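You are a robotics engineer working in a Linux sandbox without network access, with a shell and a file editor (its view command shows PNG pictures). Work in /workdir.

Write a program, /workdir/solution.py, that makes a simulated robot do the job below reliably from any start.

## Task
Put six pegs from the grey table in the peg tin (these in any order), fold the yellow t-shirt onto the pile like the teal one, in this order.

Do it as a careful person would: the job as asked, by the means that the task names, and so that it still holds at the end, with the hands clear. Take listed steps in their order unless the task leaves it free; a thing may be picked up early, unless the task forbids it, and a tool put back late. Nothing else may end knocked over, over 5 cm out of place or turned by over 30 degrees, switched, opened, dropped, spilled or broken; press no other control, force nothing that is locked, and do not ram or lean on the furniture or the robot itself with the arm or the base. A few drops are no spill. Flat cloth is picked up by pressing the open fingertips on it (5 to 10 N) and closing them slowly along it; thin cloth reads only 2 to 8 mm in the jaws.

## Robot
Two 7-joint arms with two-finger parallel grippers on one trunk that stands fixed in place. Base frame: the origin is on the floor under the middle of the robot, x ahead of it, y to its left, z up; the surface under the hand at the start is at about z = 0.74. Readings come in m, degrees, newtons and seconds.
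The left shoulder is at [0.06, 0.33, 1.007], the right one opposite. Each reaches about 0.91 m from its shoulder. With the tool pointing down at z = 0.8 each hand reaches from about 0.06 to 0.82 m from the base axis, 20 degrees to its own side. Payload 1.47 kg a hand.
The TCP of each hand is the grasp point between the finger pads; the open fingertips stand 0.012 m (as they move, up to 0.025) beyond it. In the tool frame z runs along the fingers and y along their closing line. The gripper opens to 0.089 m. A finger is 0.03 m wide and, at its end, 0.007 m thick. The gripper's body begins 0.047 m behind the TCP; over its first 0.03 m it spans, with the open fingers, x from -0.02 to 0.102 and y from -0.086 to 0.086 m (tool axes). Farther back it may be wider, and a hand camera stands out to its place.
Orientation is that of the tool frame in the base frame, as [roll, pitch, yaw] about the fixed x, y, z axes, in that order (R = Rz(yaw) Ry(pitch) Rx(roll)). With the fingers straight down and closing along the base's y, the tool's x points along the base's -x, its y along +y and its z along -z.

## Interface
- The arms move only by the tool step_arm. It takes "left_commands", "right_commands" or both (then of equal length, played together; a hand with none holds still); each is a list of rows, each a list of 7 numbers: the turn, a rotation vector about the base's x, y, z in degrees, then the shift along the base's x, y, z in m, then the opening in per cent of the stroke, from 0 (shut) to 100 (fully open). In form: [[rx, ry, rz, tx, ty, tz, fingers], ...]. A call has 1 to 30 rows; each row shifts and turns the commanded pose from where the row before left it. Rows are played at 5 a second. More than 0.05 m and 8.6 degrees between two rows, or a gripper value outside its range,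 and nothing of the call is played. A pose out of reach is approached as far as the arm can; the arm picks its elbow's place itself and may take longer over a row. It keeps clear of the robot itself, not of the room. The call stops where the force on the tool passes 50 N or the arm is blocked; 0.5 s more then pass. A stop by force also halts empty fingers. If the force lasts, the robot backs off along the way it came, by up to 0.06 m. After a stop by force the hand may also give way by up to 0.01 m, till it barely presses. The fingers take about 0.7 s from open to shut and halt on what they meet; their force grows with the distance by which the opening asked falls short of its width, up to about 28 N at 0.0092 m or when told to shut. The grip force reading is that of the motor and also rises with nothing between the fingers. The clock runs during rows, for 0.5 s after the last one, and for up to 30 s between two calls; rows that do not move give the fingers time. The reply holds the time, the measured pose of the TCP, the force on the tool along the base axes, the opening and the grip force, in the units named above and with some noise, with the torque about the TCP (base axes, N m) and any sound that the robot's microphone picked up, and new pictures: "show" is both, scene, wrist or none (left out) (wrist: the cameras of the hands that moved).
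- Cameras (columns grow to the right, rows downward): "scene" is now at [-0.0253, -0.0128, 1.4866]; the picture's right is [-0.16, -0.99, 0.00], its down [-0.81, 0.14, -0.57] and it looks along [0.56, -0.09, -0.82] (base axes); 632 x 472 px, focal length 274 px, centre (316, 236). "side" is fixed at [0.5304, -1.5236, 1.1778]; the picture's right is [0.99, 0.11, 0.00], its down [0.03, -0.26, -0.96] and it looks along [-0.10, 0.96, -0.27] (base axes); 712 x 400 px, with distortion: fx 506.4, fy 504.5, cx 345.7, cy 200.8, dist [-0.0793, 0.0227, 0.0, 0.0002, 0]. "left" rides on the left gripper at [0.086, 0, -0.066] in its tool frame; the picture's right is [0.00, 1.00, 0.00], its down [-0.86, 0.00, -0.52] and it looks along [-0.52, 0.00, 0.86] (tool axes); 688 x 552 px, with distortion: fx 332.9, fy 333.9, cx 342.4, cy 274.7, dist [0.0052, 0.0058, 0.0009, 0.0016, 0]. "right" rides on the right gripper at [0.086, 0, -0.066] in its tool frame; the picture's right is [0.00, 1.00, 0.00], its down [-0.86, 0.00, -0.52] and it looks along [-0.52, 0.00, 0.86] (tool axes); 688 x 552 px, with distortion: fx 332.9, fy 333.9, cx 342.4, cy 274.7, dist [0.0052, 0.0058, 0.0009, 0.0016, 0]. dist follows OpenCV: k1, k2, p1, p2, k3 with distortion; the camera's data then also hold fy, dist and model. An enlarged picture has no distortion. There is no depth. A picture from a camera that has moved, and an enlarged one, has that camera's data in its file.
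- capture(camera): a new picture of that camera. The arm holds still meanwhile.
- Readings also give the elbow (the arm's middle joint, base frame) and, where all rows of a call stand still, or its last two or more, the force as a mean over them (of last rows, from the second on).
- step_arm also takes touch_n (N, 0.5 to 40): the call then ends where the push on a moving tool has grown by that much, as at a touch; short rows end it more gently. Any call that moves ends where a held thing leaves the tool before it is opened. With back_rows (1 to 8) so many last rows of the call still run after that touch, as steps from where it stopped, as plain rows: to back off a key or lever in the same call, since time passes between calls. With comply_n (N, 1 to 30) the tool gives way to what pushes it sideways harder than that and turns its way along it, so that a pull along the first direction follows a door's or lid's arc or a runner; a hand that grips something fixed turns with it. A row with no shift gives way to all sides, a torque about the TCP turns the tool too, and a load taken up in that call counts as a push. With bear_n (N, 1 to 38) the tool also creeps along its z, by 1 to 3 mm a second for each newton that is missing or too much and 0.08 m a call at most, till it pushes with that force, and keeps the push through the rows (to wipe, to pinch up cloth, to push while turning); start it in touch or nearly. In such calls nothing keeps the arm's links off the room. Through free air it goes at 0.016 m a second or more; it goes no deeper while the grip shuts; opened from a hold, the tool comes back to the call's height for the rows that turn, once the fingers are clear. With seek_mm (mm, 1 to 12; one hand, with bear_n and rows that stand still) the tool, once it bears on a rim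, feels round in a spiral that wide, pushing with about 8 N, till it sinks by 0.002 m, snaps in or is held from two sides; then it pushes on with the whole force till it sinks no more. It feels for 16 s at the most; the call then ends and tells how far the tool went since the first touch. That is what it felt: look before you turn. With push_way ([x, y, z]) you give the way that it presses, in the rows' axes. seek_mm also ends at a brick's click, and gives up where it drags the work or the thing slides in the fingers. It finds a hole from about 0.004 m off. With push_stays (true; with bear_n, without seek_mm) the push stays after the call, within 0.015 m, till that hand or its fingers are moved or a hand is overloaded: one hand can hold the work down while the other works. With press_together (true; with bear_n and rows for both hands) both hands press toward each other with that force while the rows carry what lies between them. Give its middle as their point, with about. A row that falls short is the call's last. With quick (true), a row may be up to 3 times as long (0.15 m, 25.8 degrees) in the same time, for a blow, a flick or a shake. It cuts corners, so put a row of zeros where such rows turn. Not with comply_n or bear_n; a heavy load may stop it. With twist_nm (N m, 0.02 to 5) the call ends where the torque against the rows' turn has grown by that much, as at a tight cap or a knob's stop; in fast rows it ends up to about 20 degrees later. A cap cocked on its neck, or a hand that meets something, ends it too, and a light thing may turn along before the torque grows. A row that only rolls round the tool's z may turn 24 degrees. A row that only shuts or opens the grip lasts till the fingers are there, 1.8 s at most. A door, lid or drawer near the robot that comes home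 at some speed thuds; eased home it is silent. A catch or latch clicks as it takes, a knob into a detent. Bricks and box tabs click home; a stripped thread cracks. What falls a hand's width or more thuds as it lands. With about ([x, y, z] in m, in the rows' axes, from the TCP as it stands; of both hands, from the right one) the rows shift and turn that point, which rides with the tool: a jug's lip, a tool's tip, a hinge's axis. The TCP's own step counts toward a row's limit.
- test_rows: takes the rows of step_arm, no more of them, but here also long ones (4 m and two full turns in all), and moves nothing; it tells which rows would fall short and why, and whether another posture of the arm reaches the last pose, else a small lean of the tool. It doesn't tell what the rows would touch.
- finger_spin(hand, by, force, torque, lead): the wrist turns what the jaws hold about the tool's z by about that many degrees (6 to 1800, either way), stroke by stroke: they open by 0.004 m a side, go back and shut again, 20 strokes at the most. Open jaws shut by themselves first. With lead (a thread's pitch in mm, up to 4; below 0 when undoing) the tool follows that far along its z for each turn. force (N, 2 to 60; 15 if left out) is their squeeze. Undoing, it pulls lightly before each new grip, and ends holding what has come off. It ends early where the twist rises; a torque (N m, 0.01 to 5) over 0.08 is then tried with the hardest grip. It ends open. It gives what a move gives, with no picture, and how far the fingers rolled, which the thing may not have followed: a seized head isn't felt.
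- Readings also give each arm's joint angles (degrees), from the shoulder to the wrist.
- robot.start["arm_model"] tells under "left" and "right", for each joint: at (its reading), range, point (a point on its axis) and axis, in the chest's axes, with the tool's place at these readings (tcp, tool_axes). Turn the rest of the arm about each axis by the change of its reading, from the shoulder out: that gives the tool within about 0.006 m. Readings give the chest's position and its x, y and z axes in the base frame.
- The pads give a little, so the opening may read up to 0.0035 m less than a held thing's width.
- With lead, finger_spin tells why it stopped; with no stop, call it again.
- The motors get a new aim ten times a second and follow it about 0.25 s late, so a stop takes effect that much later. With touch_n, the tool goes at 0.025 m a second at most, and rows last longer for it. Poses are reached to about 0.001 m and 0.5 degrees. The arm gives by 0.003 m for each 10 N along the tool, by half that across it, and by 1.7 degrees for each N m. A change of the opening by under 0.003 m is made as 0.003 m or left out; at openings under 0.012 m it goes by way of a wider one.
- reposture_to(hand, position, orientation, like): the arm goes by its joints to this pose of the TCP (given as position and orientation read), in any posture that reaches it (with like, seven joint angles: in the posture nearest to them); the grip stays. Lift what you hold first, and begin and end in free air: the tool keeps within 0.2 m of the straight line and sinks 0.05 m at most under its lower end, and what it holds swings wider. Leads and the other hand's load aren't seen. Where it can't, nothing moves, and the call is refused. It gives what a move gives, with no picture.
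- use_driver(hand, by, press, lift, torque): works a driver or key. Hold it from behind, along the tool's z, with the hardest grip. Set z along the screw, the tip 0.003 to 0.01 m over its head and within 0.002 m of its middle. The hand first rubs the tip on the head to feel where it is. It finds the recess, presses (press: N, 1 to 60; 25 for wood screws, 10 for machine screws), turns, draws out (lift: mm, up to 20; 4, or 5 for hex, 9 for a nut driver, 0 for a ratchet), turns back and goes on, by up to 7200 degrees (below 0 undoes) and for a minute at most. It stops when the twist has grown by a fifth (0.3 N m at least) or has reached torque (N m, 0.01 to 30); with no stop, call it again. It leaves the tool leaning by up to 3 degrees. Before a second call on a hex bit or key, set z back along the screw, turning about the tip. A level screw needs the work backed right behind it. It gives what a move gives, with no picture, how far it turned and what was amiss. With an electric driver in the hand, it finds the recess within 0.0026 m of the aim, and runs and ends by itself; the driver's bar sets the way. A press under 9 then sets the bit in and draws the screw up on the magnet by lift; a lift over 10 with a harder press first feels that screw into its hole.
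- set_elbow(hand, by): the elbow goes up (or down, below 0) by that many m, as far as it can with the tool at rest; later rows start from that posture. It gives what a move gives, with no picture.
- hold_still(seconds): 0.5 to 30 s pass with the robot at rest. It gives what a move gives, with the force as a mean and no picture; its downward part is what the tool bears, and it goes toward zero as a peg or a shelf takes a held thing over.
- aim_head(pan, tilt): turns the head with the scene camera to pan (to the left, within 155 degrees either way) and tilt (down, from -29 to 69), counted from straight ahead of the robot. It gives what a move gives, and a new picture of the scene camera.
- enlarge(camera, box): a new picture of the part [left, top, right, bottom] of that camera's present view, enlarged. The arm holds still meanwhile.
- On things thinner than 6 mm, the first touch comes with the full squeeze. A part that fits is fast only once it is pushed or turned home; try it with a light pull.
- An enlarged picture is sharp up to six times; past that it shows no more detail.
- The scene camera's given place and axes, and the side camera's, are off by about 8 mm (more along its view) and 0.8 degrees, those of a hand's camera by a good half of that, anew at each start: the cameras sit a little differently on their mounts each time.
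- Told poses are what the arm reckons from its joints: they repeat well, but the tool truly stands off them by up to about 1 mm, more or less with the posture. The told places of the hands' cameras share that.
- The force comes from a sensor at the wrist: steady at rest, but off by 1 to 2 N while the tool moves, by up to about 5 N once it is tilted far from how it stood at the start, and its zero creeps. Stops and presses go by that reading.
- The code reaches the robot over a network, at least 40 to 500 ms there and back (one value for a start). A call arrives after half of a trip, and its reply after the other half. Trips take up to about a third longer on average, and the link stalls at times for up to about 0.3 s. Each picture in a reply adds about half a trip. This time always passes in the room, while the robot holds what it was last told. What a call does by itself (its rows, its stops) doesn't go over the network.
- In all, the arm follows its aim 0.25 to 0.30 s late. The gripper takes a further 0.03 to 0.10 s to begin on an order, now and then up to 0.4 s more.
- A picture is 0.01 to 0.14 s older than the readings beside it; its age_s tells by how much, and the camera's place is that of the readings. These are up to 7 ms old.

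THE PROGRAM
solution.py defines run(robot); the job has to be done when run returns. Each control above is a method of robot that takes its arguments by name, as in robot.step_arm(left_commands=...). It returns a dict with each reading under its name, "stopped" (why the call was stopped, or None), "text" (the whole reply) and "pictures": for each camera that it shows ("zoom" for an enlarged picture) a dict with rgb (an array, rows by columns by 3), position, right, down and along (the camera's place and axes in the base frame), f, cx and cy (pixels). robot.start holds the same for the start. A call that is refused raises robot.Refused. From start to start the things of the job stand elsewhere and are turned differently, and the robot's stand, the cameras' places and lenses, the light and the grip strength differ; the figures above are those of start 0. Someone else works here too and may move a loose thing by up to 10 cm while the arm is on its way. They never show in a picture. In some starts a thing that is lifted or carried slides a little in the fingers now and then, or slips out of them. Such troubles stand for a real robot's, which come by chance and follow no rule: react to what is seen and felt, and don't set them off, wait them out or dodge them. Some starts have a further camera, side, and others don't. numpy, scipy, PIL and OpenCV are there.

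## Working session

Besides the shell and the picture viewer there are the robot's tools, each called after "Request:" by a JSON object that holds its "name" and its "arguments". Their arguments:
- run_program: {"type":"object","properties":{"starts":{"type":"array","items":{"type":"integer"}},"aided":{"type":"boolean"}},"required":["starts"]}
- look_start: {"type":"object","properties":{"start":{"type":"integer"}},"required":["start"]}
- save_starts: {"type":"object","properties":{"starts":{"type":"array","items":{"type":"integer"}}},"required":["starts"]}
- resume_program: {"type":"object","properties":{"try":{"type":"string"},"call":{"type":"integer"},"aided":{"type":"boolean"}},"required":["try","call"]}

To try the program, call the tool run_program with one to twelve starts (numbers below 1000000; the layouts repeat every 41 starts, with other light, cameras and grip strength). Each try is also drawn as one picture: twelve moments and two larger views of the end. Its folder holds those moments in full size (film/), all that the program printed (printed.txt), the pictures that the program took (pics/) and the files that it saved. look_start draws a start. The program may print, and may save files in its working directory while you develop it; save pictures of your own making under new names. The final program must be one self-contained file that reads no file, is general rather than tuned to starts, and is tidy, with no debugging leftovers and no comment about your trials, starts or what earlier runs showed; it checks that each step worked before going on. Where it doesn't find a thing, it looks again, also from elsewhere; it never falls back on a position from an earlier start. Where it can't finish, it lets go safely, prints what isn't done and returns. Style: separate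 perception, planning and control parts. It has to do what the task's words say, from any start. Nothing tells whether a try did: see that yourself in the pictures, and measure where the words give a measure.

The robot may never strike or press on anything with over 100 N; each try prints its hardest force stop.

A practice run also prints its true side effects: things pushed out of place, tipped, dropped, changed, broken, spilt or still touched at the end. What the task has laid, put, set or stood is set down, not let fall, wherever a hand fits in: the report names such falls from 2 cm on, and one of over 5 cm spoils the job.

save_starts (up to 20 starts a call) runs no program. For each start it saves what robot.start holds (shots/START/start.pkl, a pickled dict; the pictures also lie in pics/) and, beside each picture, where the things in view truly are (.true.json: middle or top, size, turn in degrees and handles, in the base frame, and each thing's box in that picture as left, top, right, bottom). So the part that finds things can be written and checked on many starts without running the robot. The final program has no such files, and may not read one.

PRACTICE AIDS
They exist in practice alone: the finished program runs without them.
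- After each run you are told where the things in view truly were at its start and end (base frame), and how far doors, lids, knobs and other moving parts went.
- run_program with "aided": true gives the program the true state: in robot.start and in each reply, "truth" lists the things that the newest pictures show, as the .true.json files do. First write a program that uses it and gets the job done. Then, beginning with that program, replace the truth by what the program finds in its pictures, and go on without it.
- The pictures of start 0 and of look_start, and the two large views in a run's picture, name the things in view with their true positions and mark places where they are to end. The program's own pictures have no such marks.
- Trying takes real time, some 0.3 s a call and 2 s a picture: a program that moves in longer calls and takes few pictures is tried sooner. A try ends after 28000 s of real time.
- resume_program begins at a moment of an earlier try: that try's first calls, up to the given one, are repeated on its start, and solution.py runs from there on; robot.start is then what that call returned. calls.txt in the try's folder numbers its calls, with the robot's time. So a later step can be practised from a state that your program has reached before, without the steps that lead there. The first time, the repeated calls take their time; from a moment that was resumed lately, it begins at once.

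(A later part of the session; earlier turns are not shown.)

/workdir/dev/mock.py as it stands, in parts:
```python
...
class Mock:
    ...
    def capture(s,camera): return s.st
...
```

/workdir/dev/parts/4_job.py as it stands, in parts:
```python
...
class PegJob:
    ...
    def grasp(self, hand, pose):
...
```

```bash
cd /workdir/runs; for s in 119 105 83; do echo == $s; grep -B4 "^set_down \[left" 011_start$s/log.txt | grep -E "touch_n|^set_down" | sed 's/ q\[.*//; s/.*touch_n.. //; s/set_down .left,//' | paste - - | cut -c1-170; done; python3 - <<'E'
import re,glob
import numpy as np
for f in sorted(glob.glob('011_*/log.txt')):
    t=open(f).read(); out=[f[9:-8]]
    for h in 'lr':
        q=np.array([eval(m) for m in re.findall(r' %s\d+ P\([^)]*\) F\[[^\]]*\] q(\[[^\]]*\])'%h,t)])
        out.append(f"{h} first {q[0,:3].tolist()} q1 {q[:,0].min()}..{q[:,0].max()} q3 {q[:,2].min()}..{q[:,2].max()}")
    print(*out)
E
```

```text
== 119
l9 P(0.907,0.376,0.045 y-12 l44,-9 o0.0155) F[-0.3,0.4,0.2]	P(0.934,0.370,0.018 y-12 l44,-9 o0.022),0.04] -> True
l10 P(0.902,0.364,0.059 y-13 l40,-8 o0.0155) F[-0.2,0.2,0.0]	P(0.924,0.360,0.017 y-12 l39,-8 o0.022),0.04] -> True
l9 P(0.910,0.376,0.052 y-12 l45,-10 o0.0155) F[-0.3,0.2,-0.2]	P(0.934,0.370,0.018 y-12 l44,-9 o0.022),0.04] -> True
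l9 P(0.905,0.389,0.050 y-12 l44,-10 o0.0155) F[-0.4,0.5,0.0]	P(0.929,0.384,0.018 y-12 l44,-9 o0.022),0.04] -> True
l9 P(0.900,0.365,0.044 y-12 l39,-8 o0.0155) F[-0.3,0.2,-0.1]	P(0.924,0.360,0.017 y-12 l39,-8 o0.022),0.04] -> True
== 105
l8 P(0.888,0.379,0.016 y3 l30,1 o0.0155) F[-0.2,0.4,1.2]	P(0.888,0.380,0.014 y3 l30,1 o0.022),0.04] -> True
l9 P(0.851,0.356,0.044 y-29 l26,-15 o0.0155) F[-0.6,-0.1,-0.9]	P(0.867,0.348,0.014 y-29 l26,-15 o0.022),0.04] -> True
l9 P(0.880,0.368,0.029 y3 l35,2 o0.0155) F[-0.6,0.3,1.5]	P(0.889,0.368,0.016 y3 l35,2 o0.022),0.04] -> True
l9 P(0.880,0.375,0.032 y-29 l35,-19 o0.0155) F[-0.6,0.4,0.6]	P(0.891,0.369,0.017 y-29 l35,-19 o0.022),0.04] -> True
l9 P(0.872,0.359,0.033 y-29 l31,-17 o0.0155) F[-0.1,-0.1,0.8]	P(0.882,0.353,0.016 y-29 l31,-17 o0.022),0.04] -> True
l8 P(0.880,0.367,0.029 y3 l35,1 o0.0155) F[-0.6,0.2,0.5]	P(0.889,0.368,0.016 y3 l35,2 o0.022),0.04] -> True
== 83
l8 P(0.876,0.439,0.027 y6 l35,3 o0.0157) F[0.5,0.3,-1.0]	P(0.884,0.440,0.016 y6 l35,4 o0.022),0.04] -> True
l8 P(0.880,0.390,0.015 y-14 l29,-7 o0.0157) F[0.4,0.8,-0.5]	P(0.880,0.390,0.014 y-13 l29,-7 o0.022),0.04] -> True
l9 P(0.887,0.415,0.016 y6 l35,4 o0.0157) F[0.8,0.5,1.0]	P(0.886,0.416,0.016 y6 l35,4 o0.022),0.04] -> True
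l9 P(0.877,0.427,0.028 y6 l35,4 o0.0157) F[0.2,0.0,0.1]	P(0.885,0.428,0.016 y6 l35,4 o0.022),0.04] -> True
l9 P(0.871,0.401,0.028 y6 l30,3 o0.0157) F[0.3,0.8,0.2]	P(0.877,0.403,0.014 y6 l30,3 o0.022),0.04] -> True
l9 P(0.878,0.414,0.030 y6 l35,4 o0.0157) F[0.5,0.1,1.3]	P(0.886,0.416,0.016 y6 l35,4 o0.022),0.04] -> True
102 l first [12, -42, -39] q1 -42..63 q3 -44..46 r first [-7, -34, -27] q1 -7..161 q3 -139..12
103 l first [6, -39, -35] q1 -51..50 q3 -37..57 r first [-21, -33, -14] q1 -22..38 q3 -44..43
104 l first [26, -51, -46] q1 -34..78 q3 -60..34 r first [-14, -33, -22] q1 -14..56 q3 -57..20
105 l first [-6, -35, -28] q1 -169..68 q3 -28..177 r first [-156, 49, 135] q1 -168..23 q3 57..150
110 l first [-11, -34, -22] q1 -38..39 q3 -38..63 r first [-23, -32, -15] q1 -41..98 q3 -149..45
119 l first [18, -46, -42] q1 -141..63 q3 -45..118 r first [-5, -36, -29] q1 -13..34 q3 -35..11
120 l first [-7, -35, -27] q1 -26..121 q3 -141..35 r first [24, -50, -45] q1 7..140 q3 -123..-3
122 l first [-6, -35, -28] q1 -147..41 q3 -28..128 r first [-13, -33, -23] q1 -30..38 q3 -40..40
83 l first [-6, -35, -28] q1 -119..76 q3 -51..94 r first [2, -38, -33] q1 2..162 q3 -121..9
86 l first [-5, -35, -28] q1 -155..50 q3 -28..146 r first [33, -57, -48] q1 5..157 q3 -120..11
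94 l first [-14, -33, -22] q1 -49..32 q3 -26..69 r first [24, -50, -45] q1 15..176 q3 -133..-15
97 l first [4, -38, -35] q1 -166..40 q3 -35..125 r first [-28, -31, -12] q1 -28..58 q3 -51..35
```

```bash
cd /workdir; ls runs/011_start119/pics | grep -c png; grep -E "PIC|tin_is_at|find_tin" runs/011_start119/log.txt | grep -B1 tin_is_at | grep -o "#[0-9]*" | tr '\n' ' '; python3 - <<'E'
import re,cv2,numpy as np,glob
t=open('runs/011_start119/log.txt').read()
n=[int(x) for x in re.findall(r'#(\d+) PIC[^\n]*\ntin_is_at',t)]
fs=[glob.glob(f'runs/011_start119/pics/{i:03d}_left.png')[0] for i in n]
ims=[cv2.resize(cv2.imread(f),(344,276),interpolation=cv2.INTER_AREA) for f in fs[1:6]]
cv2.imwrite('dev/m0.png',np.hstack(ims))
E
```

```text
69
#55 #68 #81 #94 #123 Traceback (most recent call last):
  File "<stdin>", line 4, in <module>
IndexError: list index out of range
```

View /workdir/dev/m0.png

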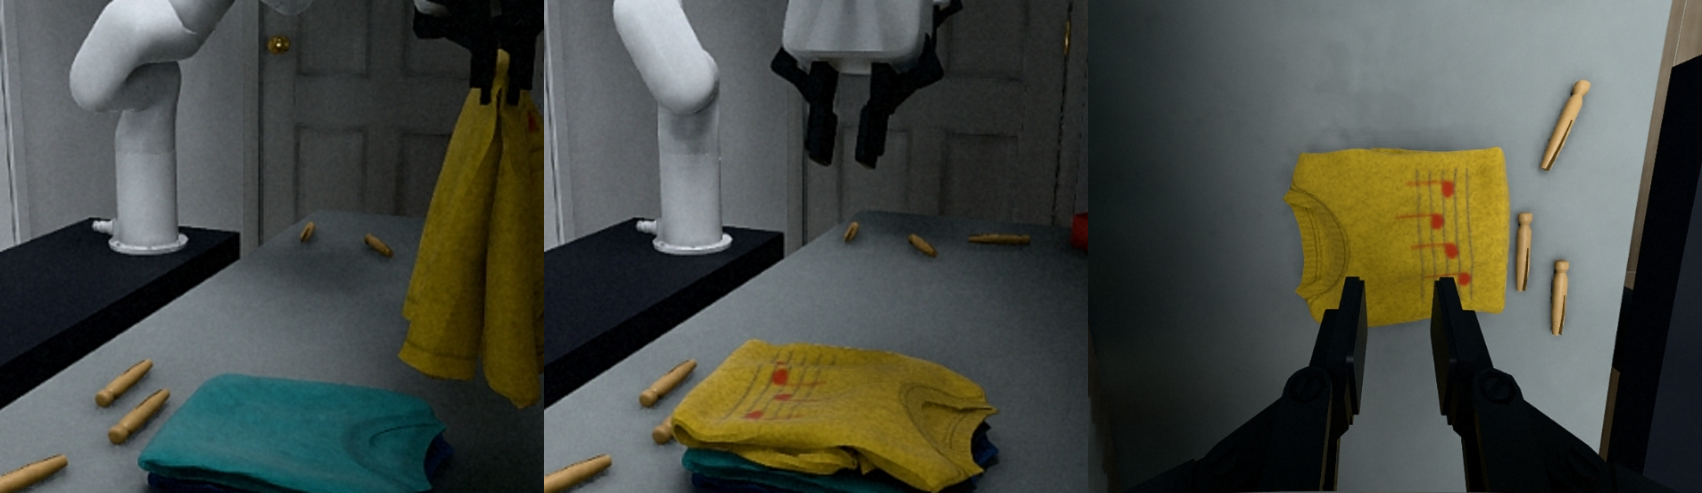

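```bash
cd /workdir/runs; grep -E "^(pick_up|grasp|set_down|loose_pegs|search|find_pegs)" 011_start119/log.txt | sed 's/ 0.098x0.015//g; s/find_pegs \[B([^)]*)\]/fp/' | cut -c1-170 | head -40; grep -B3 "^grasp.*False" 011_start*/log.txt | cut -c1-170 | head -20; grep -h "^find_shirt" 011_*/log.txt | cut -d'>' -f2 | tr '\n' ' '; grep -h "^calibrate" 011_*/log.txt | grep -c None;  grep -h "^tin_is_at" 011_*/log.txt | grep -c False
```

```text
fp -> [B(0.658,0.264 a174.1),B(0.594,0.354 a162.3),B(0.776,0.366 a85.1)]
fp -> [B(0.658,0.264 a173.9),B(0.425,-0.324 a70.0),B(0.523,-0.338 a84.2)]
fp -> [B(0.424,-0.327 a70.2),B(0.500,-0.479 a92.0),B(0.522,-0.355 a84.5)]
loose_pegs [] -> [B(0.658,0.264 a174.1),B(0.594,0.354 a162.3),B(0.776,0.366 a85.1),B(0.425,-0.324 a70.0),B(0.523,-0.338 a84.2),B(0.500,-0.479 a92.0),B(0.522,-0.355 a84.5)
fp -> [B(0.773,0.375 a86.5)]
grasp [left,P(0.773,0.383,0.013 y86 l2,40 o0.036)] -> False
fp -> [B(0.846,0.412 a92.2)]
pick_up [left,B(0.776,0.366 a85.1),40] -> None
fp -> [B(0.593,0.363 a160.9),B(0.655,0.272 a172.5)]
grasp [left,P(0.601,0.360,0.013 y-19 l38,-13 o0.036)] -> True
pick_up [left,B(0.594,0.354 a162.3),40] -> P(0.601,0.360,0.013 y-19 l38,-13 o0.036)
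set_down [left,P(0.934,0.370,0.018 y-12 l44,-9 o0.022),0.04] -> True
fp -> [B(0.654,0.272 a172.7)]
grasp [left,P(0.662,0.271,0.013 y-7 l40,-5 o0.036)] -> True
pick_up [left,B(0.658,0.264 a174.1),40] -> P(0.662,0.271,0.013 y-7 l40,-5 o0.036)
set_down [left,P(0.924,0.360,0.017 y-12 l39,-8 o0.022),0.04] -> True
fp -> [B(0.486,-0.456 a90.8),B(0.509,-0.339 a83.5),B(0.415,-0.310 a69.4)]
grasp [left,P(0.412,-0.318,0.013 y-111 l-14,-37 o0.036)] -> True
pick_up [left,B(0.425,-0.324 a70.0),40] -> P(0.412,-0.318,0.013 y-111 l-14,-37 o0.036)
set_down [left,P(0.934,0.370,0.018 y-12 l44,-9 o0.022),0.04] -> True
fp -> [B(0.510,-0.338 a83.4),B(0.487,-0.456 a90.1)]
grasp [left,P(0.509,-0.346,0.013 y-97 l-5,-40 o0.036)] -> True
pick_up [left,B(0.523,-0.338 a84.2),40] -> P(0.509,-0.346,0.013 y-97 l-5,-40 o0.036)
set_down [left,P(0.929,0.384,0.018 y-12 l44,-9 o0.022),0.04] -> True
fp -> [B(0.487,-0.456 a90.1)]
pick_up [left,B(0.522,-0.355 a84.5),40] -> None
fp -> [B(0.487,-0.455 a91.1)]
grasp [right,P(0.487,-0.455,0.003 y-89 l0,-0 o0.036)] -> True
pick_up [right,B(0.500,-0.479 a92.0),0] -> P(0.487,-0.455,0.003 y-89 l0,-0 o0.036)
set_down [right,P(0.470,-0.252,0.003 y-55 l0,-0 o0.036),0.015] -> True
fp -> [B(0.472,-0.256 a124.9)]
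grasp [left,P(0.476,-0.263,0.013 y-55 l23,-33 o0.036)] -> True
pick_up [left,B(0.470,-0.252 a-54.9),40] -> P(0.476,-0.263,0.013 y-55 l23,-33 o0.036)
set_down [left,P(0.924,0.360,0.017 y-12 l39,-8 o0.022),0.04] -> True
fp -> []
fp -> []
fp -> []
loose_pegs [] -> []
fp -> []
fp -> []
011_start119/log.txt-  #41 t74 r129  l2 P(0.773,0.383,0.012 y87 l2,40 o0.0) F[-0.4,0.1,0.2] q[15,74,-18,42,-24,72,105]
011_start119/log.txt-  #42 t76 r132  l2 P(0.773,0.383,0.012 y87 l2,40 o0.036) F[-0.4,0.1,0.2] q[15,74,-18,42,-24,72,105]
011_start119/log.txt-  #43 t77 r133  l2 P(0.772,0.351,0.051 y87 l3,40 o0.036) F[-0.4,-0.1,0.2] q[18,72,-18,39,-23,77,104]
011_start119/log.txt:grasp [left,P(0.773,0.383,0.013 y86 l2,40 o0.036)] -> False
--
011_start83/log.txt-  #78 t120 r216  l2 P(0.468,-0.247,0.010 y11 l24,5 o0.0) F[0.2,0.3,-0.7] q[71,56,-14,71,-16,48,85]
011_start83/log.txt-  #79 t121 r218  l2 P(0.468,-0.247,0.010 y11 l24,5 o0.0361) F[0.2,0.2,-0.7] q[71,56,-14,71,-16,48,85]
011_start83/log.txt-  #80 t122 r220  l2 P(0.447,-0.252,0.055 y11 l25,5 o0.0361) F[0.3,0.4,-0.9] q[73,51,-15,73,-17,52,86]
011_start83/log.txt:grasp [left,P(0.468,-0.248,0.009 y11 l25,5 o0.036)] -> False
 F(0.449,0.022 a-0.2)  None  F(0.444,0.044 a-0.4)  F(0.242,0.162 a-0.0)  None  F(0.238,0.160 a0.4)  F(0.445,0.083 a-0.1)  None  None  F(0.445,-0.047 a-0.4)  None  None  F(0.291,-0.103 a0.7)  None  None  F(0.399,-0.017 a0.2)  F(0.427,-0.033 a-0.4)  None  None  F(0.236,0.068 a0.8)  None  None  F(0.341,0.039 a-0.8)  None  None  F(0.312,-0.054 a0.5)  None  None  F(0.452,-0.087 a0.3)  F(0.396,0.097 a0.3)  None  None 0
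0
```

```bash
cd /workdir/runs; grep -B9 -A5 "^grasp.*False" 011_start83/log.txt | grep -E "^(find_pegs|grasp)" | sed 's/ 0.098x0.015//g' | cut -c1-200; ls 011_start119/pics | grep png | tail -12 | tr '\n' ' '; cd ..; python3 - <<'E'
import re,cv2,numpy as np,glob
ims=[]
for s in (105,102,110):
    t=open(f'runs/011_start{s}/log.txt').read()
    n=[int(x) for x in re.findall(r'#(\d+) PIC capture[^\n]*\nfind_shirt',t)]
    allp=[int(x) for x in re.findall(r'#(\d+) PIC',t)]
    fs=sorted(f for f in glob.glob(f'runs/011_start{s}/pics/*.png') if '/000_' not in f)
    print(n,len(allp),len(fs),[fs[allp.index(i)][-13:] for i in n])
    ims+=[cv2.resize(cv2.imread(fs[allp.index(i)]),(275,220),interpolation=cv2.INTER_AREA) for i in n]
cv2.imwrite('dev/m0.png',np.hstack(ims))
E
```

```text
find_pegs [B(0.457,-0.257 a0.0 0.400x0.400)] -> [B(0.462,-0.249 a-168.6),B(0.427,-0.345 a123.8)]
grasp [left,P(0.468,-0.248,0.009 y11 l25,5 o0.036)] -> False
find_pegs [B(0.462,-0.249 a0.0 0.400x0.400)] -> [B(0.427,-0.344 a123.8)]
204_zoom.png 205_zoom.png 208_left.png 211_left.png 215_left.png 217_scene.png 218_zoom.png 219_zoom.png 220_zoom.png 223_left.png 226_left.png 229_left.png [151, 155] 43 43 ['/183_left.png', '188_right.png']
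[155, 159] 43 43 ['/187_left.png', '192_right.png']
[165, 169] 45 45 ['/199_left.png', '204_right.png']
```

View /workdir/dev/m0.png

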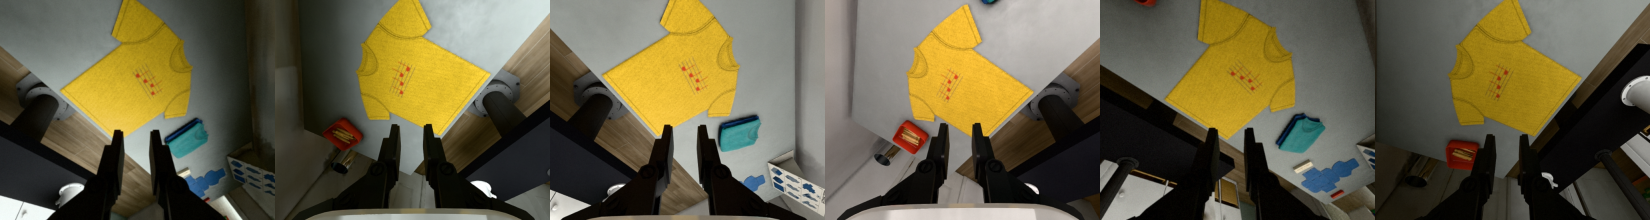

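```bash
cd /workdir; cat > dev/lg.py <<'E'
import re,glob
def pics(run):
    t=open(f'{run}/log.txt').read()
    allp=[int(x) for x in re.findall(r'#(\d+) PIC',t)]
    fs=sorted(f for f in glob.glob(f'{run}/pics/*.png') if '/000_' not in f)
    return t,dict(zip(allp,fs))
def before(run,pat):
    """pictures taken just before the log lines that match"""
    t,P=pics(run); out=[]
    for m in re.finditer(pat,t,re.M):
        n=re.findall(r'#(\d+) PIC',t[:m.start()]); out.append(P[int(n[-1])])
    return out
def after(run,pat):
    t,P=pics(run); out=[]
    for m in re.finditer(pat,t,re.M):
        n=re.findall(r'#(\d+) PIC',t[m.end():]); out.append(P[int(n[0])])
    return out
E
grep -E "^(pick_up|loose_pegs)" runs/011_start83/log.txt | sed 's/ 0.098x0.015//g' | cut -c1-130 | tail -8; python3 - <<'E'
import sys; sys.path.insert(0,'dev')
from lg import *; import cv2,numpy as np
fs=[]
for s in (119,83):
    r=f'runs/011_start{s}'; fs+=before(r,r'^grasp.*False')+after(r,r'^grasp.*False')
print(fs)
cv2.imwrite('dev/m0.png',np.hstack([cv2.resize(cv2.imread(f),(344,276),interpolation=cv2.INTER_AREA) for f in fs]))
E
```

```text
pick_up [left,B(0.457,-0.257 a-170.4),25] -> P(0.426,-0.344,0.009 y-56 l14,-21 o0.036)
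pick_up [left,B(0.417,-0.349 a123.2),25] -> None
pick_up [right,B(0.590,-0.557 a51.2),0] -> P(0.599,-0.547,0.003 y52 l0,0 o0.036)
pick_up [left,B(0.408,-0.197 a-56.5),25] -> P(0.411,-0.202,0.009 y-56 l14,-21 o0.036)
loose_pegs [] -> [B(0.478,-0.316 a-155.3)]
pick_up [right,B(0.478,-0.316 a-155.3),0] -> P(0.483,-0.308,0.003 y27 l0,0 o0.036)
pick_up [left,B(0.408,-0.197 a-56.5),25] -> P(0.411,-0.203,0.009 y-56 l14,-21 o0.036)
loose_pegs [] -> []
['runs/011_start119/pics/048_left.png', 'runs/011_start119/pics/058_left.png', 'runs/011_start83/pics/091_left.png', 'runs/011_start83/pics/100_left.png']
```

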